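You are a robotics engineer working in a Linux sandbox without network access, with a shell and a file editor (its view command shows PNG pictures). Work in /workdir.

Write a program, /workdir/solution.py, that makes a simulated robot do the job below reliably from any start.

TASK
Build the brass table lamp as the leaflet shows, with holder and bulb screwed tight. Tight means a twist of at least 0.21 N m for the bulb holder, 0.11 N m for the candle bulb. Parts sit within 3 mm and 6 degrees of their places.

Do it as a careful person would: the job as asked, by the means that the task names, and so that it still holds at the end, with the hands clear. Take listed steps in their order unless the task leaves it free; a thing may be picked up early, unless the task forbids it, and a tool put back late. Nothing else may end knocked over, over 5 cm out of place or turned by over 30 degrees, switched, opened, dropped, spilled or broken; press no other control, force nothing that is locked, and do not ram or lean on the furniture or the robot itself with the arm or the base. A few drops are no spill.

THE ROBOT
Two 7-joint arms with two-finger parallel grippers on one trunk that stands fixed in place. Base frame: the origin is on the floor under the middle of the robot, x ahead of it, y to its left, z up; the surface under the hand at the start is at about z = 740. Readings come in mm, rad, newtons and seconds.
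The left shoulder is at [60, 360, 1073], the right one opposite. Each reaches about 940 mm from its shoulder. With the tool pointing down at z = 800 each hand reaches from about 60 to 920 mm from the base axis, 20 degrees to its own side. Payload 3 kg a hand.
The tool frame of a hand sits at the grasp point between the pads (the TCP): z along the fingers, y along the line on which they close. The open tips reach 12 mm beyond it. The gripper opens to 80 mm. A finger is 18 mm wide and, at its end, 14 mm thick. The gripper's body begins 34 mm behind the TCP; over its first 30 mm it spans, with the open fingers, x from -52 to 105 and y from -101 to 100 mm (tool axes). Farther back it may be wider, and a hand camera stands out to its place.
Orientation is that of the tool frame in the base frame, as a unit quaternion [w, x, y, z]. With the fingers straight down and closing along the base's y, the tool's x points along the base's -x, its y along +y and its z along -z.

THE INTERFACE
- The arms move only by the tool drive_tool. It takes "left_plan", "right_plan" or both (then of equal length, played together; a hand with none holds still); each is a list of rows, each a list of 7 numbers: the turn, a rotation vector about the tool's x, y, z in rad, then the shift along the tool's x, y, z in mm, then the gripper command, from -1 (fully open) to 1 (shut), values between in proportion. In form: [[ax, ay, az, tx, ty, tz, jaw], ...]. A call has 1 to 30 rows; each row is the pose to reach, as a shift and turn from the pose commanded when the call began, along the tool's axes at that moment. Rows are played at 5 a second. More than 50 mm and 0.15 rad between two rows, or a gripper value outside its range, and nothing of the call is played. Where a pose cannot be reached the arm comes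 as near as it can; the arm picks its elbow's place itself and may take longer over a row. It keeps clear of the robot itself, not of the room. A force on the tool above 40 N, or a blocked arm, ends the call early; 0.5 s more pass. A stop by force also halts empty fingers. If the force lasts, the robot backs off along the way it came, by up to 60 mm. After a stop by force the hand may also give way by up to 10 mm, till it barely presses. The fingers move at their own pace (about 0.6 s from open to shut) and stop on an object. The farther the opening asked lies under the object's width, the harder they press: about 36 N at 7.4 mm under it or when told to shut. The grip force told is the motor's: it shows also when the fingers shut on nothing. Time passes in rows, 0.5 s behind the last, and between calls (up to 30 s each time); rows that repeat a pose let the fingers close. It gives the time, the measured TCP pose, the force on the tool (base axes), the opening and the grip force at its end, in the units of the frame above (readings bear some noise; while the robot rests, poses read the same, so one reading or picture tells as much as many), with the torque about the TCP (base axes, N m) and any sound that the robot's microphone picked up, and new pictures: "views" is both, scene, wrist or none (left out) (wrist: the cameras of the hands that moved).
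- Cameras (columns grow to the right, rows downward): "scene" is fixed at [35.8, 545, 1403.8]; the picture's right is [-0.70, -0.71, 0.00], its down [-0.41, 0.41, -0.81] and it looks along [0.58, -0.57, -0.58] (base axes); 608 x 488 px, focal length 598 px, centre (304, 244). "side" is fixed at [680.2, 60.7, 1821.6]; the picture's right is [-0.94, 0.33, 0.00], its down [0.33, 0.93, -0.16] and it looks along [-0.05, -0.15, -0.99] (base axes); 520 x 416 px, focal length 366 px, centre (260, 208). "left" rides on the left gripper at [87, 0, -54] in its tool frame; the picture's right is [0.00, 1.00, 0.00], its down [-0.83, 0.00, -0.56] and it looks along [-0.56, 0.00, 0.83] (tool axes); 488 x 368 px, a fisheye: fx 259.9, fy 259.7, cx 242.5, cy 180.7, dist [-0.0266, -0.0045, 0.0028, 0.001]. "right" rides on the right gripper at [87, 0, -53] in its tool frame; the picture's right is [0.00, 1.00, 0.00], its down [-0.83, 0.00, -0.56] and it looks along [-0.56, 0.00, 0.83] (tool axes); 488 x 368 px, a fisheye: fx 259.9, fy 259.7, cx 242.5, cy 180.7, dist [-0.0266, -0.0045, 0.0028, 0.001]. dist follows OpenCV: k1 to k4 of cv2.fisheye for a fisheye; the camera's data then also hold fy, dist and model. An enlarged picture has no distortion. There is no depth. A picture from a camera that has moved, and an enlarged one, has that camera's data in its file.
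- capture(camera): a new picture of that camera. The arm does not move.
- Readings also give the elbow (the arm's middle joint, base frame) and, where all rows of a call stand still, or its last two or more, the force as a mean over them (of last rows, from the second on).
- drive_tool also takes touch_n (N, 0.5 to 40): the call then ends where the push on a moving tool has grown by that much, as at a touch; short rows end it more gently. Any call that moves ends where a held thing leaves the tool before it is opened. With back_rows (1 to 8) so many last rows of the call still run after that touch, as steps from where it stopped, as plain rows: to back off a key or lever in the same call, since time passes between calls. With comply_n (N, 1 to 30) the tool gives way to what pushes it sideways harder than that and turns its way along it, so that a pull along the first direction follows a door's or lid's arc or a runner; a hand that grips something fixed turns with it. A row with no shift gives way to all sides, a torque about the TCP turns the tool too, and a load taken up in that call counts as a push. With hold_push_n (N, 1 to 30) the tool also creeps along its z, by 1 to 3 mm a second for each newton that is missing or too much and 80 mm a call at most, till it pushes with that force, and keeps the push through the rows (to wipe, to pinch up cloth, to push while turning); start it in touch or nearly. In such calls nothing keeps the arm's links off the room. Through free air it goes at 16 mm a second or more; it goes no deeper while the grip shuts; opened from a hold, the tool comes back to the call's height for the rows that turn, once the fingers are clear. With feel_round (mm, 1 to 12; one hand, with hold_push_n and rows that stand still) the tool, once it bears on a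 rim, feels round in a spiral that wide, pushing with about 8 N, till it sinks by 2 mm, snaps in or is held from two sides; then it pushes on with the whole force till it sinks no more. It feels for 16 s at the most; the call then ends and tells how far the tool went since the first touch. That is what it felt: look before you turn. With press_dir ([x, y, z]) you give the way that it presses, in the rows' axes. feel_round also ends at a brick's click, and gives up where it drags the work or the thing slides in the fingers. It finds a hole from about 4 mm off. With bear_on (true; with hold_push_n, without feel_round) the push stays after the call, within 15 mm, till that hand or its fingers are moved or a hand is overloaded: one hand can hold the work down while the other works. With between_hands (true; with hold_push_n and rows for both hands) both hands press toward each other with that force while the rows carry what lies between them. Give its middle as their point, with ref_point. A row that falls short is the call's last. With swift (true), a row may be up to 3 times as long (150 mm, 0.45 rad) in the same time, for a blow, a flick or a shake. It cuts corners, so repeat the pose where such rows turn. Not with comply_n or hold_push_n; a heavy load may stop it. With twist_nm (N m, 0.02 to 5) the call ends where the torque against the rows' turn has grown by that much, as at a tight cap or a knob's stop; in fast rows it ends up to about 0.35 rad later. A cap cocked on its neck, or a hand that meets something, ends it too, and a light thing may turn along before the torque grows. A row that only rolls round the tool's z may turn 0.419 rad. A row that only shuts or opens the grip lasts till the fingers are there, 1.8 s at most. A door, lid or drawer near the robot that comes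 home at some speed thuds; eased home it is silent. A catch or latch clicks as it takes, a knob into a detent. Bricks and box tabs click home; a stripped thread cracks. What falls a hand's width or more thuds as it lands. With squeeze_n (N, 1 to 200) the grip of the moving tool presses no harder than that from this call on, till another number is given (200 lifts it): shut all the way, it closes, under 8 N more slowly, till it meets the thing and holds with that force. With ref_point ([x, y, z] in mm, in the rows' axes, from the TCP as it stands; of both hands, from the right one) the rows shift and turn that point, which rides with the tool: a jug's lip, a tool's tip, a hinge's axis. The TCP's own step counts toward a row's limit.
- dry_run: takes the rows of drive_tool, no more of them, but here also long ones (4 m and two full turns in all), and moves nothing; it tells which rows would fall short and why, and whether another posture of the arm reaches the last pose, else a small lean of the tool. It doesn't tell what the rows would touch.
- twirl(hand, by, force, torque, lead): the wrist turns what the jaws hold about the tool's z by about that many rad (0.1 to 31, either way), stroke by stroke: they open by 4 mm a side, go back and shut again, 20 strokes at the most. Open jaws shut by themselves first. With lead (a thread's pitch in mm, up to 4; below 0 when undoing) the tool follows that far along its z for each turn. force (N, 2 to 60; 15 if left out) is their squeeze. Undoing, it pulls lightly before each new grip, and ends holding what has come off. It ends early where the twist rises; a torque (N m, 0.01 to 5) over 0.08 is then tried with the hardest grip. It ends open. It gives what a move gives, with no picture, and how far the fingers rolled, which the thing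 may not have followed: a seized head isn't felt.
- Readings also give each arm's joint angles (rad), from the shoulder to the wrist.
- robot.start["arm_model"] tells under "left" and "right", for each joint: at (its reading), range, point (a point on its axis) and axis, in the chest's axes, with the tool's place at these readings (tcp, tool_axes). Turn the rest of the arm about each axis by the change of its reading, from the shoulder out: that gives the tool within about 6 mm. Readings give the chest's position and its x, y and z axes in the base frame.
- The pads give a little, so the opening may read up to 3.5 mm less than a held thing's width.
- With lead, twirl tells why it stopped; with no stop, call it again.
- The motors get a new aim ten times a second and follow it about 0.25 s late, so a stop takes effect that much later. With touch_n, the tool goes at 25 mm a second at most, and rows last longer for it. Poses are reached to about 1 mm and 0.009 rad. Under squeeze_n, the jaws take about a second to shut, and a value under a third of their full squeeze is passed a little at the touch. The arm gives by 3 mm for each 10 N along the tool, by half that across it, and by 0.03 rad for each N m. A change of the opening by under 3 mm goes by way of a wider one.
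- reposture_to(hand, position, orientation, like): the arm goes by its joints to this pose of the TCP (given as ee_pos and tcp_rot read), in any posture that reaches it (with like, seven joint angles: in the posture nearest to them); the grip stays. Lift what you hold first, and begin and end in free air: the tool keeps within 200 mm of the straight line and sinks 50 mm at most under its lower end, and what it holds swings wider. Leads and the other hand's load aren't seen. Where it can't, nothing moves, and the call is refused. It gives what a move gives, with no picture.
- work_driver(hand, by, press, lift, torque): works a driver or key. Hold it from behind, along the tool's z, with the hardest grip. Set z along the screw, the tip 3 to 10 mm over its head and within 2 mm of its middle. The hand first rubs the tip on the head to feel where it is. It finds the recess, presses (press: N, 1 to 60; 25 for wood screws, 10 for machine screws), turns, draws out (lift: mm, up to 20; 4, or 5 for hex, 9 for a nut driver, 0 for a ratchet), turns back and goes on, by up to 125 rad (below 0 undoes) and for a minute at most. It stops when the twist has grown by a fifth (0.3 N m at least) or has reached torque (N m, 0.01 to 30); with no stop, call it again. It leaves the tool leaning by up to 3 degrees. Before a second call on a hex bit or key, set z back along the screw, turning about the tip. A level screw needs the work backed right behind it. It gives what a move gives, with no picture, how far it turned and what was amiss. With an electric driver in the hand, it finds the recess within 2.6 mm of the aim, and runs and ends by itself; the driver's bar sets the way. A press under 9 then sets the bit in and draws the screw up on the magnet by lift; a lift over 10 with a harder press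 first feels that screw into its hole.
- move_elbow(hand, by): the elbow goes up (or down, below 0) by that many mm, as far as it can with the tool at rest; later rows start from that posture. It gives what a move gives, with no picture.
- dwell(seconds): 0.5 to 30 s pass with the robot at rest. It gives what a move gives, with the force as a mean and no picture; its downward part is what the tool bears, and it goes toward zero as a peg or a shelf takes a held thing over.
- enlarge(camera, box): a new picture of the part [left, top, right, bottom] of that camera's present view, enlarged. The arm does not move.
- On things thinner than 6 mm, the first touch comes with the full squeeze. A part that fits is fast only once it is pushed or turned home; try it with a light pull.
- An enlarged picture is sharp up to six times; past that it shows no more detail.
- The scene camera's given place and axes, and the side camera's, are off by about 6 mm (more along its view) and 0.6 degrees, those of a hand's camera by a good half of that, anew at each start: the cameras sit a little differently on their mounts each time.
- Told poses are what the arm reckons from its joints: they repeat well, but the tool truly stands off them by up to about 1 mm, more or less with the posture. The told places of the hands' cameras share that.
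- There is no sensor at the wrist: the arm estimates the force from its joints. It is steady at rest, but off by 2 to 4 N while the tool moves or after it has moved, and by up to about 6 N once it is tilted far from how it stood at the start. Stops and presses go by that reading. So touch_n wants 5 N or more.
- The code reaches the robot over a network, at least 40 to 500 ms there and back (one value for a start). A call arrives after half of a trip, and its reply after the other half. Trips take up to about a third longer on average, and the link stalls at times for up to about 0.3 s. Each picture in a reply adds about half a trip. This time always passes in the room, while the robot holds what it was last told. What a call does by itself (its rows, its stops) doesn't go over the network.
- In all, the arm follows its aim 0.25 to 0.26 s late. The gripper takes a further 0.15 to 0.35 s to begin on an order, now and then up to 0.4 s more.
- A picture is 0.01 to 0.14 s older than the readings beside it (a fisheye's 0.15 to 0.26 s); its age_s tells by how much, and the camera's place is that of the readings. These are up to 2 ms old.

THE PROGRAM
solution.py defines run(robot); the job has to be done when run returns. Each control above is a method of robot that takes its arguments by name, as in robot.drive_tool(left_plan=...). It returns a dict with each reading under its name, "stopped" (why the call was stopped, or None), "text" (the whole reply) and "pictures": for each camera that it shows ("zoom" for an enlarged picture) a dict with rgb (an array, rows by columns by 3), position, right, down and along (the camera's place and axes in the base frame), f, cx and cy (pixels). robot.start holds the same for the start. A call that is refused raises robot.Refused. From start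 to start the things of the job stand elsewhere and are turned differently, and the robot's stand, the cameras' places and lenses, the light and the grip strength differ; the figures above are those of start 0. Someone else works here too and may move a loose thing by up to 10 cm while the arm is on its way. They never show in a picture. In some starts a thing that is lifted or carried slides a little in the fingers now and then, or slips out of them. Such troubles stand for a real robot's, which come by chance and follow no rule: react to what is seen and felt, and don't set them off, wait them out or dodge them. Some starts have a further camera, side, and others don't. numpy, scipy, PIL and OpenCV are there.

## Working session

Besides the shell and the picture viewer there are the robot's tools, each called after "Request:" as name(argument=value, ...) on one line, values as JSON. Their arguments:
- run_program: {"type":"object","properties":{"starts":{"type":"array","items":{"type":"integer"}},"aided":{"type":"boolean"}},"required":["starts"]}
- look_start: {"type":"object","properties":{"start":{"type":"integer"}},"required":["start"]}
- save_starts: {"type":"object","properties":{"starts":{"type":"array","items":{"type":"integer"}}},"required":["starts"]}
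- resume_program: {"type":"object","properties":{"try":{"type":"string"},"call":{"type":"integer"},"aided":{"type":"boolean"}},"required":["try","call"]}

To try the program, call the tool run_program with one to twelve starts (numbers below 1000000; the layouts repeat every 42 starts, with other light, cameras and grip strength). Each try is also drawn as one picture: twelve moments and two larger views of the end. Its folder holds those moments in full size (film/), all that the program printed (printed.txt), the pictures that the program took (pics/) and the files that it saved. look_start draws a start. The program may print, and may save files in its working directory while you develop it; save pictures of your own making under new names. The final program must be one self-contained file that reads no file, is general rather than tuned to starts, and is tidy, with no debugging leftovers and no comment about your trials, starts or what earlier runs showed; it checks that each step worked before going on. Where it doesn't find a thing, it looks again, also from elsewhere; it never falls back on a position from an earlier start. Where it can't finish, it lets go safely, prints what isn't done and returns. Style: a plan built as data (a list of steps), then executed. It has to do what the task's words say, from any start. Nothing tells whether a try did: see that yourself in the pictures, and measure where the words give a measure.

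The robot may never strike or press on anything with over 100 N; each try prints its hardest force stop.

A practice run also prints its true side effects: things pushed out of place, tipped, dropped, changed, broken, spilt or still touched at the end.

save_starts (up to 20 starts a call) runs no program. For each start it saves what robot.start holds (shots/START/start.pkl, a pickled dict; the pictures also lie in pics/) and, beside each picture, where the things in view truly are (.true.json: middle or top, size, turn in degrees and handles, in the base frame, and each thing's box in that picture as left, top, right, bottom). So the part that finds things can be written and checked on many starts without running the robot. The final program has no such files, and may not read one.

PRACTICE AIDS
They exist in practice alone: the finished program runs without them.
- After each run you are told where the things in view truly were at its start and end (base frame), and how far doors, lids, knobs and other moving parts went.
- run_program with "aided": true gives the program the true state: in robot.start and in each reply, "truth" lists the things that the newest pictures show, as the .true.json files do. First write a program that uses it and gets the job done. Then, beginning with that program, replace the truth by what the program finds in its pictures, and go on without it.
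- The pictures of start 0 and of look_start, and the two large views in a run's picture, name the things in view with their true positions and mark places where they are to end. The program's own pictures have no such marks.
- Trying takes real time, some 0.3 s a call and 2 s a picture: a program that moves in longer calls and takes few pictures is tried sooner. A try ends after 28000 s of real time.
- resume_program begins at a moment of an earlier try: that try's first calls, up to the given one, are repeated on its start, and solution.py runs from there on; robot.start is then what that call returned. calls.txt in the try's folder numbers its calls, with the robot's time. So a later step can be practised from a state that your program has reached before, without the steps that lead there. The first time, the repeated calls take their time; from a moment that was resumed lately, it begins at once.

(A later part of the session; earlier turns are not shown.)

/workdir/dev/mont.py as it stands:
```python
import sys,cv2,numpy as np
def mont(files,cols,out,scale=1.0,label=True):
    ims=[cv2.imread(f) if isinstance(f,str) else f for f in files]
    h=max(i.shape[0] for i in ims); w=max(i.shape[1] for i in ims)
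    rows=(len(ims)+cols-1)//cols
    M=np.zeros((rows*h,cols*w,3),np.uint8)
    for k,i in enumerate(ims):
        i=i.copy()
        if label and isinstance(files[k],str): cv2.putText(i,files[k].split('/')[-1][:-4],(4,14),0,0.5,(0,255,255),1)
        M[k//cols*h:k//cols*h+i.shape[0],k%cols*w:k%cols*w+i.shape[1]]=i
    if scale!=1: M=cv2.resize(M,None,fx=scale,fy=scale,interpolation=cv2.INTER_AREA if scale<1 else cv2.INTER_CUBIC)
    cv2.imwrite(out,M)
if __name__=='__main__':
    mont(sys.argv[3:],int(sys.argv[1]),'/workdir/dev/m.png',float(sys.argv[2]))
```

Request:
run_program(starts=[2,13,18,20], aided=true)

```text
start 2: the program ran to its end; ended at 107 s after 82 calls; force stops 0; side effects: none; picture: runs/013_start2/film.png
truly, at the start (base frame, mm): lamp foot middle [680.0, 18.0, 821.0], turned 154.0 degrees; lamp collar middle [492.0, 219.0, 751.0], turned 60.0 degrees; fluted column middle [720.0, 267.0, 753.0], turned -91.0 degrees; china bead middle [613.0, 349.0, 753.0], turned 5.0 degrees; wooden sleeve middle [429.0, -15.0, 750.0], turned -92.0 degrees; brass cup middle [538.0, -37.0, 747.0], turned 83.0 degrees; glass chimney middle [461.0, 52.0, 796.0], turned -61.0 degrees; pleated shade middle [693.0, -342.0, 796.0], turned -3.0 degrees; bulb holder middle [768.0, -82.0, 755.0], turned -31.0 degrees; candle bulb middle [572.0, -379.0, 775.0], turned -101.0 degrees; parts board middle [629.0, -225.0, 754.0], turned -88.0 degrees; peg board middle [600.0, 200.0, 751.0], turned -90.0 degrees
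truly, at the end (base frame, mm): lamp foot middle [680.0, 18.0, 821.0], turned 154.0 degrees; lamp collar middle [492.0, 219.0, 751.0], turned 60.0 degrees; fluted column middle [720.0, 267.0, 753.0], turned -91.0 degrees; china bead middle [613.0, 349.0, 753.0], turned 5.0 degrees; wooden sleeve middle [429.0, -15.0, 750.0], turned -92.0 degrees; brass cup middle [538.0, -37.0, 747.0], turned 83.0 degrees; glass chimney middle [461.0, 52.0, 796.0], turned -61.0 degrees; pleated shade middle [693.0, -342.0, 796.0], turned -3.0 degrees; bulb holder middle [768.0, -82.0, 755.0], turned -31.0 degrees; candle bulb middle [572.0, -379.0, 775.0], turned -101.0 degrees; parts board middle [629.0, -225.0, 754.0], turned -88.0 degrees
-37.0, 747.0], 'size': [58.0, 57.0, 15.0], 'yaw': 83.0, 'tilt': 0, 'foot_top_z': [740.0, 755.0]}, {'name': 'glass chimney', 'centre': [461.0, 52.0, 796.0], 'size': [50.0, 49.0, 112.0], 'yaw': -61.0, 'tilt': 0, 'foot_top_z': [740.0, 852.0]}, {'name': 'pleated shade', 'centre': [693.0, -342.0, 796.0], 'size': [132.0, 132.0, 94.0], 'yaw': -3.0, 'tilt': 8, 'foot_top_z': [739.0, 853.0]}, {'name': 'bulb holder', 'centre': [768.0, -82.0, 755.0], 'size': [30.0, 30.0, 40.0], 'yaw': -31.0, 'tilt': 90, 'foot_top_z': [736.0, 774.0]}, {'name': 'candle bulb', 'centre': [572.0, -379.0, 775.0], 'size': [33.0, 33.0, 70.0], 'yaw': -101.0, 'tilt': 0, 'foot_top_z': [740.0, 810.0]}, {'name': 'parts board', 'centre': [629.0, -225.0, 754.0], 'size': [216.0, 250.0, 28.0], 'yaw': -88.0, 'tilt': 0, 'foot_top_z': [740.0, 768.0]}], 'pictures': {}}
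{'stopped': None, 'text': 'every row is in reach', 'every row is in reach': '', 'truth': [{'name': 'lamp foot', 'centre': [680.0, 18.0, 821.0], 'size': [124.0, 124.0, 161.0], 'yaw': 154.0, 'tilt': 0, 'foot_top_z': [740.0, 901.0]}, {'name': 'lamp collar', 'centre': [492.0, 219.0, 751.0], 'size': [48.0, 48.0, 22.0], 'yaw': 60.0, 'tilt': 0, 'foot_top_z': [740.0, 762.0]}, {'name': 'fluted column', 'centre': [720.0, 267.0, 753.0], 'size': [30.0, 30.0, 56.0], 'yaw': -91.0, 'tilt': 92, 'foot_top_z': [732.0, 773.0]}, {'name': 'china bead', 'centre': [613.0, 349.0, 753.0], 'size': [36.0, 36.0, 26.0], 'yaw': 5.0, 'tilt': 0, 'foot_top_z': [740.0, 766.0]}, {'name': 'wooden sleeve', 'centre': [429.0, -15.0, 750.0], 'size': [22.0, 22.0, 20.0], 'yaw': -92.0, 'tilt': 0, 'foot_top_z': [740.0, 760.0]}, {'name': 'brass cup', 'centre': [538.0, -37.0, 747.0], 'size': [58.0, 57.0, 15.0], 'yaw': 83.0, 'tilt': 0, 'foot_top_z': [740.0, 755.0]}, {'name': 'glass chimney', 'centre': [461.0, 52.0, 796.0], 'size': [50.0, 49.0, 112.0], 'yaw': -61.0, 'tilt': 0, 'foot_top_z': [740.0, 852.0]}, {'name': 'pleated shade', 'centre': [693.0, -342.0, 796.0], 'size': [132.0, 132.0, 94.0], 'yaw': -3.0, 'tilt': 8, 'foot_top_z': [739.0, 853.0]}, {'name': 'bulb holder', 'centre': [768.0, -82.0, 755.0], 'size': [30.0, 30.0, 40.0], 'yaw': -31.0, 'tilt': 90, 'foot_top_z': [736.0, 774.0]}, {'name': 'candle bulb', 'centre': [572.0, -379.0, 775.0], 'size': [33.0, 33.0, 70.0], 'yaw': -101.0, 'tilt': 0, 'foot_top_z': [740.0, 810.0]}, {'name': 'parts board', 'centre': [629.0, -225.0, 754.0], 'size': [216.0, 250.0, 28.0], 'yaw': -88.0, 'tilt': 0, 'foot_top_z': [740.0, 768.0]}], 'pictures': {}}

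start 13: the program ran to its end; ended at 101 s after 82 calls; force stops 0; side effects: none; picture: runs/013_start13/film.png
truly, at the start (base frame, mm): lamp foot middle [359.0, 23.0, 821.0], turned -139.0 degrees; lamp collar middle [372.0, 172.0, 751.0], turned 57.0 degrees; fluted column middle [732.0, 154.0, 768.0], turned 89.0 degrees; china bead middle [578.0, 267.0, 763.0], turned 82.0 degrees; wooden sleeve middle [521.0, 63.0, 750.0], turned -166.0 degrees; brass cup middle [694.0, -67.0, 756.0], turned 125.0 degrees; glass chimney middle [644.0, 29.0, 796.0], turned 77.0 degrees; pleated shade middle [642.0, -248.0, 797.0], turned 22.0 degrees; bulb holder middle [556.0, -6.0, 760.0], turned 9.0 degrees; candle bulb middle [401.0, -209.0, 775.0], turned 78.0 degrees; parts board middle [605.0, -176.0, 754.0], turned -94.0 degrees; peg board middle [550.0, 250.0, 751.0], turned -90.0 degrees; leaflet middle [905.0, 101.0, 873.0], turned -86.0 degrees
truly, at the end (base frame, mm): lamp foot middle [359.0, 23.0, 821.0], turned -139.0 degrees; lamp collar middle [372.0, 172.0, 751.0], turned 57.0 degrees; fluted column middle [732.0, 154.0, 768.0], turned 89.0 degrees; china bead middle [578.0, 267.0, 763.0], turned 82.0 degrees; wooden sleeve middle [521.0, 63.0, 750.0], turned -166.0 degrees; brass cup middle [694.0, -67.0, 756.0], turned 125.0 degrees; glass chimney middle [644.0, 29.0, 796.0], turned 77.0 degrees; pleated shade middle [642.0, -248.0, 797.0], turned 22.0 degrees; bulb holder middle [556.0, -6.0, 760.0], turned 9.0 degrees; candle bulb middle [401.0, -209.0, 775.0], turned 78.0 degrees; parts board middle [605.0, -176.0, 754.0], turned -94.0 degrees; peg board middle [550.0, 250.0, 751.0], turned -90.0 degrees
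tre': [642.0, -248.0, 797.0], 'size': [132.0, 132.0, 94.0], 'yaw': 22.0, 'tilt': 0, 'foot_top_z': [750.0, 844.0]}, {'name': 'bulb holder', 'centre': [556.0, -6.0, 760.0], 'size': [30.0, 30.0, 40.0], 'yaw': 9.0, 'tilt': 0, 'foot_top_z': [740.0, 780.0]}, {'name': 'candle bulb', 'centre': [401.0, -209.0, 775.0], 'size': [33.0, 33.0, 70.0], 'yaw': 78.0, 'tilt': 0, 'foot_top_z': [740.0, 810.0]}, {'name': 'parts board', 'centre': [605.0, -176.0, 754.0], 'size': [216.0, 250.0, 28.0], 'yaw': -94.0, 'tilt': 0, 'foot_top_z': [740.0, 768.0]}, {'name': 'peg board', 'centre': [550.0, 250.0, 751.0], 'size': [170.0, 160.0, 22.0], 'yaw': -90.0, 'tilt': 0, 'foot_top_z': [740.0, 762.0]}], 'pictures': {}}
{'stopped': None, 'text': 'every row is in reach', 'every row is in reach': '', 'truth': [{'name': 'lamp foot', 'centre': [359.0, 23.0, 821.0], 'size': [124.0, 124.0, 161.0], 'yaw': -139.0, 'tilt': 0, 'foot_top_z': [740.0, 901.0]}, {'name': 'lamp collar', 'centre': [372.0, 172.0, 751.0], 'size': [48.0, 48.0, 22.0], 'yaw': 57.0, 'tilt': 0, 'foot_top_z': [740.0, 762.0]}, {'name': 'fluted column', 'centre': [732.0, 154.0, 768.0], 'size': [30.0, 30.0, 56.0], 'yaw': 89.0, 'tilt': 0, 'foot_top_z': [740.0, 796.0]}, {'name': 'china bead', 'centre': [578.0, 267.0, 763.0], 'size': [36.0, 36.0, 26.0], 'yaw': 82.0, 'tilt': 0, 'foot_top_z': [750.0, 776.0]}, {'name': 'wooden sleeve', 'centre': [521.0, 63.0, 750.0], 'size': [22.0, 22.0, 20.0], 'yaw': -166.0, 'tilt': 0, 'foot_top_z': [740.0, 760.0]}, {'name': 'brass cup', 'centre': [694.0, -67.0, 756.0], 'size': [58.0, 57.0, 15.0], 'yaw': 125.0, 'tilt': 18, 'foot_top_z': [736.0, 776.0]}, {'name': 'glass chimney', 'centre': [644.0, 29.0, 796.0], 'size': [50.0, 49.0, 112.0], 'yaw': 77.0, 'tilt': 0, 'foot_top_z': [740.0, 852.0]}, {'name': 'pleated shade', 'centre':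 [642.0, -248.0, 797.0], 'size': [132.0, 132.0, 94.0], 'yaw': 22.0, 'tilt': 0, 'foot_top_z': [750.0, 844.0]}, {'name': 'bulb holder', 'centre': [556.0, -6.0, 760.0], 'size': [30.0, 30.0, 40.0], 'yaw': 9.0, 'tilt': 0, 'foot_top_z': [740.0, 780.0]}, {'name': 'candle bulb', 'centre': [401.0, -209.0, 775.0], 'size': [33.0, 33.0, 70.0], 'yaw': 78.0, 'tilt': 0, 'foot_top_z': [740.0, 810.0]}, {'name': 'parts board', 'centre': [605.0, -176.0, 754.0], 'size': [216.0, 250.0, 28.0], 'yaw': -94.0, 'tilt': 0, 'foot_top_z': [740.0, 768.0]}, {'name': 'peg board', 'centre': [550.0, 250.0, 751.0], 'size': [170.0, 160.0, 22.0], 'yaw': -90.0, 'tilt': 0, 'foot_top_z': [740.0, 762.0]}], 'pictures': {}}

start 18: the program ran to its end; ended at 105 s after 82 calls; force stops 0; side effects: none; picture: runs/013_start18/film.png
truly, at the start (base frame, mm): lamp foot middle [590.0, -50.0, 821.0], turned -90.0 degrees; lamp collar middle [745.0, -56.0, 751.0], turned -178.0 degrees; fluted column middle [376.0, 124.0, 768.0], turned 105.0 degrees; china bead middle [713.0, 223.0, 753.0], turned 160.0 degrees; wooden sleeve middle [378.0, 179.0, 750.0], turned -179.0 degrees; brass cup middle [456.0, 32.0, 747.0], turned 71.0 degrees; glass chimney middle [775.0, -89.0, 765.0], turned -43.0 degrees; pleated shade middle [509.0, -405.0, 792.0], turned 164.0 degrees; bulb holder middle [691.0, -252.0, 770.0], turned -159.0 degrees; candle bulb middle [472.0, -246.0, 775.0], turned -94.0 degrees; parts board middle [641.0, -261.0, 754.0], turned -87.0 degrees; peg board middle [600.0, 150.0, 751.0], turned -90.0 degrees
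truly, at the end (base frame, mm): lamp foot middle [590.0, -50.0, 821.0], turned -90.0 degrees; lamp collar middle [745.0, -56.0, 751.0], turned -178.0 degrees; fluted column middle [376.0, 124.0, 768.0], turned 105.0 degrees; china bead middle [713.0, 223.0, 753.0], turned 160.0 degrees; wooden sleeve middle [378.0, 179.0, 750.0], turned -179.0 degrees; brass cup middle [456.0, 32.0, 747.0], turned 71.0 degrees; glass chimney middle [775.0, -89.0, 765.0], turned -43.0 degrees; pleated shade middle [509.0, -405.0, 792.0], turned 164.0 degrees; bulb holder middle [691.0, -252.0, 770.0], turned -159.0 degrees; candle bulb middle [472.0, -246.0, 775.0], turned -94.0 degrees; parts board middle [641.0, -261.0, 754.0], turned -87.0 degrees
.0], 'size': [58.0, 57.0, 15.0], 'yaw': 71.0, 'tilt': 0, 'foot_top_z': [740.0, 755.0]}, {'name': 'glass chimney', 'centre': [775.0, -89.0, 765.0], 'size': [50.0, 49.0, 112.0], 'yaw': -43.0, 'tilt': 90, 'foot_top_z': [731.0, 799.0]}, {'name': 'pleated shade', 'centre': [509.0, -405.0, 792.0], 'size': [132.0, 132.0, 94.0], 'yaw': 164.0, 'tilt': 5, 'foot_top_z': [739.0, 846.0]}, {'name': 'bulb holder', 'centre': [691.0, -252.0, 770.0], 'size': [30.0, 30.0, 40.0], 'yaw': -159.0, 'tilt': 0, 'foot_top_z': [750.0, 790.0]}, {'name': 'candle bulb', 'centre': [472.0, -246.0, 775.0], 'size': [33.0, 33.0, 70.0], 'yaw': -94.0, 'tilt': 0, 'foot_top_z': [740.0, 810.0]}, {'name': 'parts board', 'centre': [641.0, -261.0, 754.0], 'size': [216.0, 250.0, 28.0], 'yaw': -87.0, 'tilt': 0, 'foot_top_z': [740.0, 768.0]}], 'pictures': {}}
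{'stopped': None, 'text': 'every row is in reach', 'every row is in reach': '', 'truth': [{'name': 'lamp foot', 'centre': [590.0, -50.0, 821.0], 'size': [124.0, 124.0, 161.0], 'yaw': -90.0, 'tilt': 0, 'foot_top_z': [740.0, 901.0]}, {'name': 'lamp collar', 'centre': [745.0, -56.0, 751.0], 'size': [48.0, 48.0, 22.0], 'yaw': -178.0, 'tilt': 0, 'foot_top_z': [740.0, 762.0]}, {'name': 'fluted column', 'centre': [376.0, 124.0, 768.0], 'size': [30.0, 30.0, 56.0], 'yaw': 105.0, 'tilt': 0, 'foot_top_z': [740.0, 796.0]}, {'name': 'china bead', 'centre': [713.0, 223.0, 753.0], 'size': [36.0, 36.0, 26.0], 'yaw': 160.0, 'tilt': 0, 'foot_top_z': [740.0, 766.0]}, {'name': 'wooden sleeve', 'centre': [378.0, 179.0, 750.0], 'size': [22.0, 22.0, 20.0], 'yaw': -179.0, 'tilt': 0, 'foot_top_z': [740.0, 760.0]}, {'name': 'brass cup', 'centre': [456.0, 32.0, 747.0], 'size': [58.0, 57.0, 15.0], 'yaw': 71.0, 'tilt': 0, 'foot_top_z': [740.0, 755.0]}, {'name': 'glass chimney', 'centre': [775.0, -89.0, 765.0], 'size': [50.0, 49.0, 112.0], 'yaw': -43.0, 'tilt': 90, 'foot_top_z': [731.0, 799.0]}, {'name': 'pleated shade', 'centre': [509.0, -405.0, 792.0], 'size': [132.0, 132.0, 94.0], 'yaw': 164.0, 'tilt': 5, 'foot_top_z': [739.0, 846.0]}, {'name': 'bulb holder', 'centre': [691.0, -252.0, 770.0], 'size': [30.0, 30.0, 40.0], 'yaw': -159.0, 'tilt': 0, 'foot_top_z': [750.0, 790.0]}, {'name': 'candle bulb', 'centre': [472.0, -246.0, 775.0], 'size': [33.0, 33.0, 70.0], 'yaw': -94.0, 'tilt': 0, 'foot_top_z': [740.0, 810.0]}, {'name': 'parts board', 'centre': [641.0, -261.0, 754.0], 'size': [216.0, 250.0, 28.0], 'yaw': -87.0, 'tilt': 0, 'foot_top_z': [740.0, 768.0]}], 'pictures': {}}

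start 20: the program ran to its end; ended at 104 s after 82 calls; force stops 0; side effects: none; picture: runs/013_start20/film.png
truly, at the start (base frame, mm): lamp foot middle [601.0, 24.0, 821.0], turned 2.0 degrees; lamp collar middle [458.0, -7.0, 751.0], turned 78.0 degrees; fluted column middle [449.0, 247.0, 753.0], turned -69.0 degrees; china bead middle [495.0, 384.0, 757.0], turned 27.0 degrees; wooden sleeve middle [706.0, -29.0, 750.0], turned 60.0 degrees; brass cup middle [427.0, -94.0, 747.0], turned -127.0 degrees; glass chimney middle [729.0, 120.0, 796.0], turned 98.0 degrees; pleated shade middle [626.0, -329.0, 796.0], turned 162.0 degrees; bulb holder middle [738.0, -111.0, 770.0], turned 164.0 degrees; candle bulb middle [497.0, -312.0, 775.0], turned -16.0 degrees; parts board middle [636.0, -207.0, 754.0], turned -89.0 degrees; peg board middle [562.0, 290.0, 751.0], turned -76.0 degrees
truly, at the end (base frame, mm): lamp foot middle [601.0, 24.0, 821.0], turned 2.0 degrees; lamp collar middle [458.0, -7.0, 751.0], turned 78.0 degrees; fluted column middle [449.0, 247.0, 753.0], turned -69.0 degrees; china bead middle [495.0, 384.0, 757.0], turned 27.0 degrees; wooden sleeve middle [706.0, -29.0, 750.0], turned 60.0 degrees; brass cup middle [427.0, -94.0, 747.0], turned -127.0 degrees; glass chimney middle [729.0, 120.0, 796.0], turned 98.0 degrees; pleated shade middle [626.0, -329.0, 796.0], turned 162.0 degrees; bulb holder middle [738.0, -111.0, 770.0], turned 164.0 degrees; candle bulb middle [497.0, -312.0, 775.0], turned -16.0 degrees; parts board middle [636.0, -207.0, 754.0], turned -89.0 degrees; peg board middle [562.0, 290.0, 751.0], turned -76.0 degrees
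0, -329.0, 796.0], 'size': [132.0, 132.0, 94.0], 'yaw': 162.0, 'tilt': 8, 'foot_top_z': [737.0, 854.0]}, {'name': 'bulb holder', 'centre': [738.0, -111.0, 770.0], 'size': [30.0, 30.0, 40.0], 'yaw': 164.0, 'tilt': 0, 'foot_top_z': [750.0, 790.0]}, {'name': 'candle bulb', 'centre': [497.0, -312.0, 775.0], 'size': [33.0, 33.0, 70.0], 'yaw': -16.0, 'tilt': 0, 'foot_top_z': [740.0, 810.0]}, {'name': 'parts board', 'centre': [636.0, -207.0, 754.0], 'size': [216.0, 250.0, 28.0], 'yaw': -89.0, 'tilt': 0, 'foot_top_z': [740.0, 768.0]}, {'name': 'peg board', 'centre': [562.0, 290.0, 751.0], 'size': [170.0, 160.0, 22.0], 'yaw': -76.0, 'tilt': 0, 'foot_top_z': [740.0, 762.0]}], 'pictures': {}}
{'stopped': None, 'text': 'every row is in reach', 'every row is in reach': '', 'truth': [{'name': 'lamp foot', 'centre': [601.0, 24.0, 821.0], 'size': [124.0, 124.0, 161.0], 'yaw': 2.0, 'tilt': 0, 'foot_top_z': [740.0, 901.0]}, {'name': 'lamp collar', 'centre': [458.0, -7.0, 751.0], 'size': [48.0, 48.0, 22.0], 'yaw': 78.0, 'tilt': 0, 'foot_top_z': [740.0, 762.0]}, {'name': 'fluted column', 'centre': [449.0, 247.0, 753.0], 'size': [30.0, 30.0, 56.0], 'yaw': -69.0, 'tilt': 92, 'foot_top_z': [732.0, 773.0]}, {'name': 'china bead', 'centre': [495.0, 384.0, 757.0], 'size': [36.0, 36.0, 26.0], 'yaw': 27.0, 'tilt': 88, 'foot_top_z': [733.0, 781.0]}, {'name': 'wooden sleeve', 'centre': [706.0, -29.0, 750.0], 'size': [22.0, 22.0, 20.0], 'yaw': 60.0, 'tilt': 0, 'foot_top_z': [740.0, 760.0]}, {'name': 'brass cup', 'centre': [427.0, -94.0, 747.0], 'size': [58.0, 57.0, 15.0], 'yaw': -127.0, 'tilt': 0, 'foot_top_z': [740.0, 755.0]}, {'name': 'glass chimney', 'centre': [729.0, 120.0, 796.0], 'size': [50.0, 49.0, 112.0], 'yaw': 98.0, 'tilt': 0, 'foot_top_z': [740.0, 852.0]}, {'name': 'pleated shade', 'centre':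 [626.0, -329.0, 796.0], 'size': [132.0, 132.0, 94.0], 'yaw': 162.0, 'tilt': 8, 'foot_top_z': [737.0, 854.0]}, {'name': 'bulb holder', 'centre': [738.0, -111.0, 770.0], 'size': [30.0, 30.0, 40.0], 'yaw': 164.0, 'tilt': 0, 'foot_top_z': [750.0, 790.0]}, {'name': 'candle bulb', 'centre': [497.0, -312.0, 775.0], 'size': [33.0, 33.0, 70.0], 'yaw': -16.0, 'tilt': 0, 'foot_top_z': [740.0, 810.0]}, {'name': 'parts board', 'centre': [636.0, -207.0, 754.0], 'size': [216.0, 250.0, 28.0], 'yaw': -89.0, 'tilt': 0, 'foot_top_z': [740.0, 768.0]}, {'name': 'peg board', 'centre': [562.0, 290.0, 751.0], 'size': [170.0, 160.0, 22.0], 'yaw': -76.0, 'tilt': 0, 'foot_top_z': [740.0, 762.0]}], 'pictures': {}}
```

```bash
cd /workdir; ls runs; (cat dev/xlib.py dev/x5.py; echo "FULL=False") > solution.py
```

```text
002_start1
005_start0
006_start0
007_start1
008_start1
009_start1
010_start1
011_start1
012_start1
013_start13
013_start18
013_start2
013_start20
```

Request:
run_program(starts=[0,4,5,9,15,16,22,26,31,36,37,41], aided=true)

```text
start 0: the program ran to its end; ended at 13 s after 12 calls; force stops 0; side effects: none; picture: runs/014_start0/film.png
truly, at the start (base frame, mm): lamp foot middle [567.0, -7.0, 821.0], turned -104.0 degrees; lamp collar middle [473.0, 160.0, 751.0], turned 171.0 degrees; fluted column middle [602.0, 216.0, 778.0], turned -129.0 degrees; china bead middle [705.0, 37.0, 753.0], turned -159.0 degrees; wooden sleeve middle [458.0, -27.0, 750.0], turned 20.0 degrees; brass cup middle [504.0, -339.0, 753.0], turned 123.0 degrees; glass chimney middle [672.0, -172.0, 806.0], turned -173.0 degrees; pleated shade middle [720.0, -299.0, 797.0], turned 104.0 degrees; bulb holder middle [572.0, -221.0, 770.0], turned -39.0 degrees; candle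 bulb middle [477.0, -132.0, 775.0], turned -179.0 degrees; parts board middle [648.0, -255.0, 754.0], turned -89.0 degrees; peg board middle [636.0, 228.0, 751.0], turned -91.0 degrees
truly, at the end (base frame, mm): lamp foot middle [567.0, -7.0, 821.0], turned -104.0 degrees; lamp collar middle [473.0, 160.0, 751.0], turned 171.0 degrees; fluted column middle [602.0, 216.0, 778.0], turned -129.0 degrees; china bead middle [705.0, 37.0, 753.0], turned -159.0 degrees; wooden sleeve middle [458.0, -27.0, 750.0], turned 20.0 degrees; brass cup middle [504.0, -339.0, 753.0], turned 123.0 degrees; glass chimney middle [672.0, -172.0, 806.0], turned -173.0 degrees; pleated shade middle [720.0, -299.0, 797.0], turned 104.0 degrees; bulb holder middle [572.0, -221.0, 770.0], turned -39.0 degrees; candle bulb middle [477.0, -132.0, 775.0], turned -179.0 degrees; parts board middle [648.0, -255.0, 754.0], turned -89.0 degrees; peg board middle [636.0, 228.0, 751.0], turned -91.0 degrees; leaflet middle [934.0, 98.0, 873.0], turned -95.0 degrees

start 4: the program ran to its end; ended at 15 s after 12 calls; force stops 0; side effects: none; picture: runs/014_start4/film.png
truly, at the start (base frame, mm): lamp foot middle [597.0, 4.0, 821.0], turned 108.0 degrees; lamp collar middle [623.0, 333.0, 751.0], turned 0.0 degrees; fluted column middle [347.0, 131.0, 753.0], turned -87.0 degrees; china bead middle [471.0, 342.0, 753.0], turned -168.0 degrees; wooden sleeve middle [612.0, 223.0, 750.0], turned 14.0 degrees; brass cup middle [371.0, -23.0, 747.0], turned 143.0 degrees; glass chimney middle [515.0, -167.0, 806.0], turned 93.0 degrees; pleated shade middle [662.0, -404.0, 793.0], turned 55.0 degrees; bulb holder middle [347.0, -238.0, 760.0], turned -22.0 degrees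; candle bulb middle [754.0, -257.0, 775.0], turned -3.0 degrees; peg board middle [469.0, 199.0, 751.0], turned -90.0 degrees; parts board middle [614.0, -260.0, 754.0], turned -88.0 degrees
truly, at the end (base frame, mm): lamp foot middle [597.0, 4.0, 821.0], turned 108.0 degrees; lamp collar middle [623.0, 333.0, 751.0], turned 0.0 degrees; fluted column middle [347.0, 131.0, 753.0], turned -87.0 degrees; china bead middle [471.0, 342.0, 753.0], turned -168.0 degrees; wooden sleeve middle [612.0, 223.0, 750.0], turned 14.0 degrees; brass cup middle [371.0, -23.0, 747.0], turned 143.0 degrees; glass chimney middle [515.0, -167.0, 806.0], turned 93.0 degrees; pleated shade middle [662.0, -404.0, 793.0], turned 55.0 degrees; bulb holder middle [347.0, -238.0, 760.0], turned -22.0 degrees; candle bulb middle [754.0, -257.0, 775.0], turned -3.0 degrees; leaflet middle [897.0, -49.0, 873.0], turned -89.0 degrees; parts board middle [614.0, -260.0, 754.0], turned -88.0 degrees; peg board middle [469.0, 199.0, 751.0], turned -90.0 degrees

start 5: the program ran to its end; ended at 10 s after 12 calls; force stops 0; side effects: none; picture: runs/014_start5/film.png
truly, at the start (base frame, mm): lamp foot middle [562.0, 104.0, 821.0], turned 154.0 degrees; lamp collar middle [792.0, 155.0, 751.0], turned -115.0 degrees; fluted column middle [892.0, 128.0, 768.0], turned -18.0 degrees; china bead middle [569.0, 292.0, 763.0], turned 32.0 degrees; wooden sleeve middle [635.0, 357.0, 760.0], turned 157.0 degrees; brass cup middle [546.0, -47.0, 747.0], turned -119.0 degrees; glass chimney middle [746.0, 71.0, 796.0], turned -67.0 degrees; pleated shade middle [820.0, -128.0, 797.0], turned -88.0 degrees; bulb holder middle [675.0, -141.0, 770.0], turned -179.0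 degrees; candle bulb middle [671.0, -265.0, 775.0], turned 127.0 degrees; parts board middle [740.0, -115.0, 754.0], turned -90.0 degrees; peg board middle [656.0, 341.0, 751.0], turned -105.0 degrees
truly, at the end (base frame, mm): lamp foot middle [562.0, 104.0, 821.0], turned 154.0 degrees; lamp collar middle [792.0, 155.0, 751.0], turned -115.0 degrees; fluted column middle [892.0, 128.0, 768.0], turned -18.0 degrees; china bead middle [569.0, 292.0, 763.0], turned 32.0 degrees; wooden sleeve middle [635.0, 357.0, 760.0], turned 157.0 degrees; brass cup middle [546.0, -47.0, 747.0], turned -119.0 degrees; glass chimney middle [746.0, 71.0, 796.0], turned -67.0 degrees; pleated shade middle [820.0, -128.0, 797.0], turned -88.0 degrees; bulb holder middle [675.0, -141.0, 770.0], turned -179.0 degrees; candle bulb middle [671.0, -265.0, 775.0], turned 127.0 degrees; parts board middle [740.0, -115.0, 754.0], turned -90.0 degrees; peg board middle [656.0, 341.0, 751.0], turned -105.0 degrees; leaflet middle [1028.0, 201.0, 873.0], turned -90.0 degrees

start 9: the program ran to its end; ended at 11 s after 12 calls; force stops 0; side effects: none; picture: runs/014_start9/film.png
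truly, at the start (base frame, mm): lamp foot middle [609.0, -80.0, 821.0], turned -22.0 degrees; lamp collar middle [759.0, -4.0, 751.0], turned -44.0 degrees; fluted column middle [656.0, 265.0, 768.0], turned -82.0 degrees; china bead middle [470.0, 222.0, 753.0], turned -41.0 degrees; wooden sleeve middle [693.0, 58.0, 750.0], turned -101.0 degrees; brass cup middle [373.0, -165.0, 747.0], turned -21.0 degrees; glass chimney middle [355.0, -263.0, 796.0], turned 114.0 degrees; pleated shade middle [672.0, -505.0, 793.0], turned -154.0 degrees; bulb holder middle [516.0, -201.0, 760.0], turned 1.0 degrees; candle bulb middle [717.0, -290.0, 785.0], turned -71.0 degrees; peg board middle [600.0, 100.0, 751.0], turned -90.0 degrees; parts board middle [666.0, -360.0, 754.0], turned -89.0 degrees
truly, at the end (base frame, mm): lamp foot middle [609.0, -80.0, 821.0], turned -22.0 degrees; lamp collar middle [759.0, -4.0, 751.0], turned -44.0 degrees; fluted column middle [656.0, 265.0, 768.0], turned -82.0 degrees; china bead middle [470.0, 222.0, 753.0], turned -41.0 degrees; wooden sleeve middle [693.0, 58.0, 750.0], turned -101.0 degrees; brass cup middle [373.0, -165.0, 747.0], turned -21.0 degrees; glass chimney middle [355.0, -263.0, 796.0], turned 114.0 degrees; pleated shade middle [672.0, -505.0, 793.0], turned -154.0 degrees; bulb holder middle [516.0, -201.0, 760.0], turned 1.0 degrees; candle bulb middle [717.0, -290.0, 785.0], turned -71.0 degrees; leaflet middle [941.0, -35.0, 873.0], turned -99.0 degrees; parts board middle [666.0, -360.0, 754.0], turned -89.0 degrees; peg board middle [600.0, 100.0, 751.0], turned -90.0 degrees

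start 15: the program ran to its end; ended at 10 s after 12 calls; force stops 0; side effects: none; picture: runs/014_start15/film.png
truly, at the start (base frame, mm): lamp foot middle [384.0, 58.0, 821.0], turned -23.0 degrees; lamp collar middle [380.0, 201.0, 751.0], turned 85.0 degrees; fluted column middle [666.0, 63.0, 768.0], turned -25.0 degrees; china bead middle [411.0, 346.0, 753.0], turned -113.0 degrees; wooden sleeve middle [681.0, 243.0, 750.0], turned 22.0 degrees; brass cup middle [434.0, -113.0, 747.0], turned 93.0 degrees; glass chimney middle [626.0, 31.0, 765.0], turned 1.0 degrees; pleated shade middle [646.0, -226.0, 797.0], turned 77.0 degrees; bulb holder middle [548.0, 65.0, 760.0], turned 12.0 degrees; candle bulb middle [722.0, -43.0, 775.0], turned -56.0 degrees; peg board middle [550.0, 250.0, 751.0], turned -90.0 degrees; parts board middle [590.0, -165.0, 754.0], turned -90.0 degrees; leaflet middle [870.0, -10.0, 873.0], turned -92.0 degrees
truly, at the end (base frame, mm): lamp foot middle [384.0, 58.0, 821.0], turned -23.0 degrees; lamp collar middle [380.0, 201.0, 751.0], turned 85.0 degrees; fluted column middle [666.0, 63.0, 768.0], turned -25.0 degrees; china bead middle [411.0, 346.0, 753.0], turned -113.0 degrees; wooden sleeve middle [681.0, 243.0, 750.0], turned 22.0 degrees; brass cup middle [434.0, -113.0, 747.0], turned 93.0 degrees; glass chimney middle [626.0, 31.0, 765.0], turned 1.0 degrees; pleated shade middle [646.0, -226.0, 797.0], turned 77.0 degrees; bulb holder middle [548.0, 65.0, 760.0], turned 12.0 degrees; candle bulb middle [722.0, -43.0, 775.0], turned -56.0 degrees; leaflet middle [870.0, -10.0, 873.0], turned -92.0 degrees; parts board middle [590.0, -165.0, 754.0], turned -90.0 degrees; peg board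 middle [550.0, 250.0, 751.0], turned -90.0 degrees

start 16: the program ran to its end; ended at 18 s after 12 calls; force stops 0; side effects: none; picture: runs/014_start16/film.png
truly, at the start (base frame, mm): lamp foot middle [540.0, 50.0, 821.0], turned -90.0 degrees; lamp collar middle [701.0, 146.0, 751.0], turned 41.0 degrees; fluted column middle [533.0, 209.0, 778.0], turned 43.0 degrees; china bead middle [368.0, 268.0, 757.0], turned -84.0 degrees; wooden sleeve middle [693.0, 247.0, 750.0], turned -104.0 degrees; brass cup middle [334.0, -180.0, 747.0], turned 108.0 degrees; glass chimney middle [398.0, 76.0, 796.0], turned -168.0 degrees; pleated shade middle [650.0, -286.0, 797.0], turned -97.0 degrees; bulb holder middle [646.0, 14.0, 760.0], turned -139.0 degrees; candle bulb middle [428.0, -138.0, 775.0], turned 5.0 degrees; parts board middle [605.0, -185.0, 754.0], turned -95.0 degrees; peg board middle [472.0, 264.0, 751.0], turned -103.0 degrees; leaflet middle [888.0, 22.0, 873.0], turned -92.0 degrees
truly, at the end (base frame, mm): lamp foot middle [540.0, 50.0, 821.0], turned -90.0 degrees; lamp collar middle [701.0, 146.0, 751.0], turned 41.0 degrees; fluted column middle [533.0, 209.0, 778.0], turned 43.0 degrees; china bead middle [368.0, 268.0, 757.0], turned -84.0 degrees; wooden sleeve middle [693.0, 247.0, 750.0], turned -104.0 degrees; brass cup middle [334.0, -180.0, 747.0], turned 108.0 degrees; glass chimney middle [398.0, 76.0, 796.0], turned -168.0 degrees; pleated shade middle [650.0, -286.0, 797.0], turned -97.0 degrees; bulb holder middle [646.0, 14.0, 760.0], turned -139.0 degrees; candle bulb middle [428.0, -138.0, 775.0], turned 5.0 degrees; leaflet middle [888.0, 22.0, 873.0], turned -92.0 degrees; parts board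 middle [605.0, -185.0, 754.0], turned -95.0 degrees; peg board middle [472.0, 264.0, 751.0], turned -103.0 degrees

start 22: the program ran to its end; ended at 10 s after 12 calls; force stops 0; side effects: none; picture: runs/014_start22/film.png
truly, at the start (base frame, mm): lamp foot middle [661.0, 58.0, 821.0], turned -90.0 degrees; lamp collar middle [687.0, 397.0, 751.0], turned 62.0 degrees; fluted column middle [604.0, 246.0, 778.0], turned 116.0 degrees; china bead middle [533.0, 54.0, 753.0], turned -75.0 degrees; wooden sleeve middle [784.0, 126.0, 750.0], turned 76.0 degrees; brass cup middle [399.0, -153.0, 747.0], turned 111.0 degrees; glass chimney middle [758.0, -16.0, 765.0], turned 170.0 degrees; pleated shade middle [798.0, -279.0, 793.0], turned 97.0 degrees; bulb holder middle [421.0, 19.0, 760.0], turned 150.0 degrees; candle bulb middle [620.0, -340.0, 775.0], turned -32.0 degrees; peg board middle [603.0, 239.0, 751.0], turned -97.0 degrees; parts board middle [657.0, -208.0, 754.0], turned -89.0 degrees
truly, at the end (base frame, mm): lamp foot middle [661.0, 58.0, 821.0], turned -90.0 degrees; lamp collar middle [687.0, 397.0, 751.0], turned 62.0 degrees; fluted column middle [604.0, 246.0, 778.0], turned 116.0 degrees; china bead middle [533.0, 54.0, 753.0], turned -75.0 degrees; wooden sleeve middle [784.0, 126.0, 750.0], turned 76.0 degrees; brass cup middle [399.0, -153.0, 747.0], turned 111.0 degrees; glass chimney middle [758.0, -16.0, 765.0], turned 170.0 degrees; pleated shade middle [798.0, -279.0, 793.0], turned 97.0 degrees; bulb holder middle [421.0, 19.0, 760.0], turned 150.0 degrees; candle bulb middle [620.0, -340.0, 775.0], turned -32.0 degrees; parts board middle [657.0, -208.0, 754.0], turned -89.0 degrees; peg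 board middle [603.0, 239.0, 751.0], turned -97.0 degrees; leaflet middle [952.0, 49.0, 873.0], turned -79.0 degrees

start 26: the program ran to its end; ended at 12 s after 12 calls; force stops 0; side effects: none; picture: runs/014_start26/film.png
truly, at the start (base frame, mm): lamp foot middle [539.0, -23.0, 821.0], turned 180.0 degrees; lamp collar middle [666.0, -68.0, 751.0], turned 34.0 degrees; fluted column middle [383.0, 136.0, 768.0], turned 39.0 degrees; china bead middle [745.0, 281.0, 753.0], turned -9.0 degrees; wooden sleeve middle [581.0, 204.0, 760.0], turned -77.0 degrees; brass cup middle [510.0, -154.0, 753.0], turned 112.0 degrees; glass chimney middle [608.0, -416.0, 796.0], turned -178.0 degrees; pleated shade middle [686.0, -279.0, 797.0], turned -97.0 degrees; bulb holder middle [705.0, 33.0, 760.0], turned 57.0 degrees; candle bulb middle [772.0, -131.0, 775.0], turned -68.0 degrees; peg board middle [590.0, 163.0, 751.0], turned -85.0 degrees; parts board middle [645.0, -244.0, 754.0], turned -97.0 degrees; leaflet middle [953.0, -26.0, 873.0], turned -100.0 degrees
truly, at the end (base frame, mm): lamp foot middle [539.0, -23.0, 821.0], turned 180.0 degrees; lamp collar middle [666.0, -68.0, 751.0], turned 34.0 degrees; fluted column middle [383.0, 136.0, 768.0], turned 39.0 degrees; china bead middle [745.0, 281.0, 753.0], turned -9.0 degrees; wooden sleeve middle [581.0, 204.0, 760.0], turned -77.0 degrees; brass cup middle [510.0, -154.0, 753.0], turned 112.0 degrees; glass chimney middle [608.0, -416.0, 796.0], turned -178.0 degrees; pleated shade middle [686.0, -279.0, 797.0], turned -97.0 degrees; bulb holder middle [705.0, 33.0, 760.0], turned 57.0 degrees; candle bulb middle [772.0, -131.0, 775.0], turned -68.0 degrees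; parts board middle [645.0, -244.0, 754.0], turned -97.0 degrees; leaflet middle [953.0, -26.0, 873.0], turned -100.0 degrees; peg board middle [590.0, 163.0, 751.0], turned -85.0 degrees

start 31: the program ran to its end; ended at 10 s after 12 calls; force stops 0; side effects: none; picture: runs/014_start31/film.png
truly, at the start (base frame, mm): lamp foot middle [522.0, -95.0, 821.0], turned -120.0 degrees; lamp collar middle [675.0, -60.0, 751.0], turned 138.0 degrees; fluted column middle [771.0, -12.0, 768.0], turned -111.0 degrees; china bead middle [435.0, 50.0, 753.0], turned -11.0 degrees; wooden sleeve middle [704.0, 31.0, 750.0], turned 98.0 degrees; brass cup middle [592.0, -492.0, 747.0], turned -99.0 degrees; glass chimney middle [713.0, -236.0, 806.0], turned -164.0 degrees; pleated shade middle [729.0, -416.0, 795.0], turned 110.0 degrees; bulb holder middle [369.0, -305.0, 760.0], turned 155.0 degrees; candle bulb middle [594.0, -371.0, 785.0], turned -149.0 degrees; peg board middle [600.0, 100.0, 751.0], turned -90.0 degrees; parts board middle [654.0, -310.0, 754.0], turned -90.0 degrees
truly, at the end (base frame, mm): lamp foot middle [522.0, -95.0, 821.0], turned -120.0 degrees; lamp collar middle [675.0, -60.0, 751.0], turned 138.0 degrees; fluted column middle [771.0, -12.0, 768.0], turned -111.0 degrees; china bead middle [435.0, 50.0, 753.0], turned -11.0 degrees; wooden sleeve middle [704.0, 31.0, 750.0], turned 98.0 degrees; brass cup middle [592.0, -492.0, 747.0], turned -99.0 degrees; glass chimney middle [713.0, -236.0, 806.0], turned -164.0 degrees; pleated shade middle [729.0, -416.0, 795.0], turned 110.0 degrees; bulb holder middle [369.0, -305.0, 760.0], turned 155.0 degrees; candle bulb middle [594.0, -371.0, 785.0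], turned -149.0 degrees; leaflet middle [926.0, 5.0, 873.0], turned -89.0 degrees; parts board middle [654.0, -310.0, 754.0], turned -90.0 degrees; peg board middle [600.0, 100.0, 751.0], turned -90.0 degrees

start 36: the program ran to its end; ended at 12 s after 12 calls; force stops 0; side effects: none; picture: runs/014_start36/film.png
truly, at the start (base frame, mm): lamp foot middle [513.0, -36.0, 821.0], turned 56.0 degrees; lamp collar middle [794.0, 29.0, 751.0], turned -76.0 degrees; fluted column middle [662.0, -76.0, 768.0], turned -154.0 degrees; china bead middle [439.0, 172.0, 753.0], turned 12.0 degrees; wooden sleeve middle [632.0, 27.0, 750.0], turned -22.0 degrees; brass cup middle [518.0, -307.0, 747.0], turned -55.0 degrees; glass chimney middle [848.0, -91.0, 764.0], turned 175.0 degrees; pleated shade middle [750.0, -283.0, 797.0], turned -91.0 degrees; bulb holder middle [787.0, -15.0, 760.0], turned 26.0 degrees; candle bulb middle [624.0, -422.0, 775.0], turned 114.0 degrees; parts board middle [706.0, -252.0, 754.0], turned -91.0 degrees; peg board middle [650.0, 150.0, 751.0], turned -90.0 degrees
truly, at the end (base frame, mm): lamp foot middle [513.0, -36.0, 821.0], turned 56.0 degrees; lamp collar middle [794.0, 29.0, 751.0], turned -76.0 degrees; fluted column middle [662.0, -76.0, 768.0], turned -154.0 degrees; china bead middle [439.0, 172.0, 753.0], turned 12.0 degrees; wooden sleeve middle [632.0, 27.0, 750.0], turned -22.0 degrees; brass cup middle [518.0, -307.0, 747.0], turned -55.0 degrees; glass chimney middle [848.0, -91.0, 764.0], turned 175.0 degrees; pleated shade middle [750.0, -283.0, 797.0], turned -91.0 degrees; bulb holder middle [787.0, -15.0, 760.0], turned 26.0 degrees; candle bulb middle [624.0, -422.0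, 775.0], turned 114.0 degrees; parts board middle [706.0, -252.0, 754.0], turned -91.0 degrees; leaflet middle [969.0, -64.0, 873.0], turned -88.0 degrees; peg board middle [650.0, 150.0, 751.0], turned -90.0 degrees

start 37: the program ran to its end; ended at 10 s after 12 calls; force stops 0; side effects: none; picture: runs/014_start37/film.png
truly, at the start (base frame, mm): lamp foot middle [720.0, -41.0, 821.0], turned 130.0 degrees; lamp collar middle [487.0, 24.0, 751.0], turned -155.0 degrees; fluted column middle [538.0, 282.0, 768.0], turned 82.0 degrees; china bead middle [556.0, -54.0, 753.0], turned -1.0 degrees; wooden sleeve middle [605.0, 178.0, 760.0], turned -150.0 degrees; brass cup middle [583.0, -418.0, 756.0], turned -88.0 degrees; glass chimney middle [651.0, -315.0, 806.0], turned -136.0 degrees; pleated shade middle [797.0, -405.0, 795.0], turned -178.0 degrees; bulb holder middle [577.0, 14.0, 760.0], turned 144.0 degrees; candle bulb middle [522.0, -246.0, 775.0], turned -91.0 degrees; parts board middle [711.0, -310.0, 754.0], turned -90.0 degrees; peg board middle [650.0, 150.0, 751.0], turned -90.0 degrees
truly, at the end (base frame, mm): lamp foot middle [720.0, -41.0, 821.0], turned 130.0 degrees; lamp collar middle [487.0, 24.0, 751.0], turned -155.0 degrees; fluted column middle [538.0, 282.0, 768.0], turned 82.0 degrees; china bead middle [556.0, -54.0, 753.0], turned -1.0 degrees; wooden sleeve middle [605.0, 178.0, 760.0], turned -150.0 degrees; brass cup middle [583.0, -418.0, 756.0], turned -88.0 degrees; glass chimney middle [651.0, -315.0, 806.0], turned -136.0 degrees; pleated shade middle [797.0, -405.0, 795.0], turned -178.0 degrees; bulb holder middle [577.0, 14.0, 760.0], turned 144.0 degrees; candle bulb middle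 [522.0, -246.0, 775.0], turned -91.0 degrees; parts board middle [711.0, -310.0, 754.0], turned -90.0 degrees; leaflet middle [1007.0, -87.0, 873.0], turned -90.0 degrees; peg board middle [650.0, 150.0, 751.0], turned -90.0 degrees

start 41: the program ran to its end; ended at 16 s after 12 calls; force stops 0; side effects: none; picture: runs/014_start41/film.png
truly, at the start (base frame, mm): lamp foot middle [648.0, 94.0, 821.0], turned 84.0 degrees; lamp collar middle [664.0, 444.0, 751.0], turned -13.0 degrees; fluted column middle [594.0, 413.0, 753.0], turned -172.0 degrees; china bead middle [718.0, 274.0, 763.0], turned 38.0 degrees; wooden sleeve middle [735.0, 418.0, 750.0], turned 31.0 degrees; brass cup middle [823.0, 141.0, 747.0], turned 109.0 degrees; glass chimney middle [854.0, 32.0, 796.0], turned 69.0 degrees; pleated shade middle [801.0, -257.0, 795.0], turned 12.0 degrees; bulb holder middle [481.0, -24.0, 760.0], turned -85.0 degrees; candle bulb middle [633.0, -254.0, 775.0], turned -146.0 degrees; peg board middle [676.0, 282.0, 751.0], turned -85.0 degrees
truly, at the end (base frame, mm): lamp foot middle [648.0, 94.0, 821.0], turned 84.0 degrees; lamp collar middle [664.0, 444.0, 751.0], turned -13.0 degrees; fluted column middle [594.0, 413.0, 753.0], turned -172.0 degrees; china bead middle [718.0, 274.0, 763.0], turned 38.0 degrees; wooden sleeve middle [735.0, 418.0, 750.0], turned 31.0 degrees; brass cup middle [823.0, 141.0, 747.0], turned 109.0 degrees; glass chimney middle [854.0, 32.0, 796.0], turned 69.0 degrees; pleated shade middle [801.0, -257.0, 795.0], turned 12.0 degrees; bulb holder middle [481.0, -24.0, 760.0], turned -85.0 degrees; candle bulb middle [633.0, -254.0, 775.0], turned -146.0 degrees; parts board middle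 [743.0, -130.0, 754.0], turned -88.0 degrees; peg board middle [676.0, 282.0, 751.0], turned -85.0 degrees; leaflet middle [1007.0, 140.0, 873.0], turned -90.0 degrees
```

```bash
cd /workdir
cd runs; python3 ../dev/mont.py 4 1 013_start18/s[0-3]_right.png 013_start18/z[0-3]_right.png 014_start31/s[0-3]_right.png; tail -2 013_start2/printed.txt | cut -c1-600 | head -1
```

```text
{'stopped': None, 'text': 'left hand would fall short: row 2, 3 (row 2: the arm is stretched; short by 78.0 mm and 0.0 rad; another posture of the arm reaches the last pose)', 'left hand would fall short': 'row 2, 3 (row 2: the arm is stretched; short by 78.0 mm and 0.0 rad; another posture of the arm reaches the last pose)', 'truth': [{'name': 'lamp foot', 'centre': [680.0, 18.0, 821.0], 'size': [124.0, 124.0, 161.0], 'yaw': 154.0, 'tilt': 0, 'foot_top_z': [740.0, 901.0]}, {'name': 'lamp collar', 'centre': [492.0, 219.0, 751.0], 'size': [48.0, 48.0, 22.0], 'yaw': 60.0, 'tilt': 0, 'foot_top_z'
```

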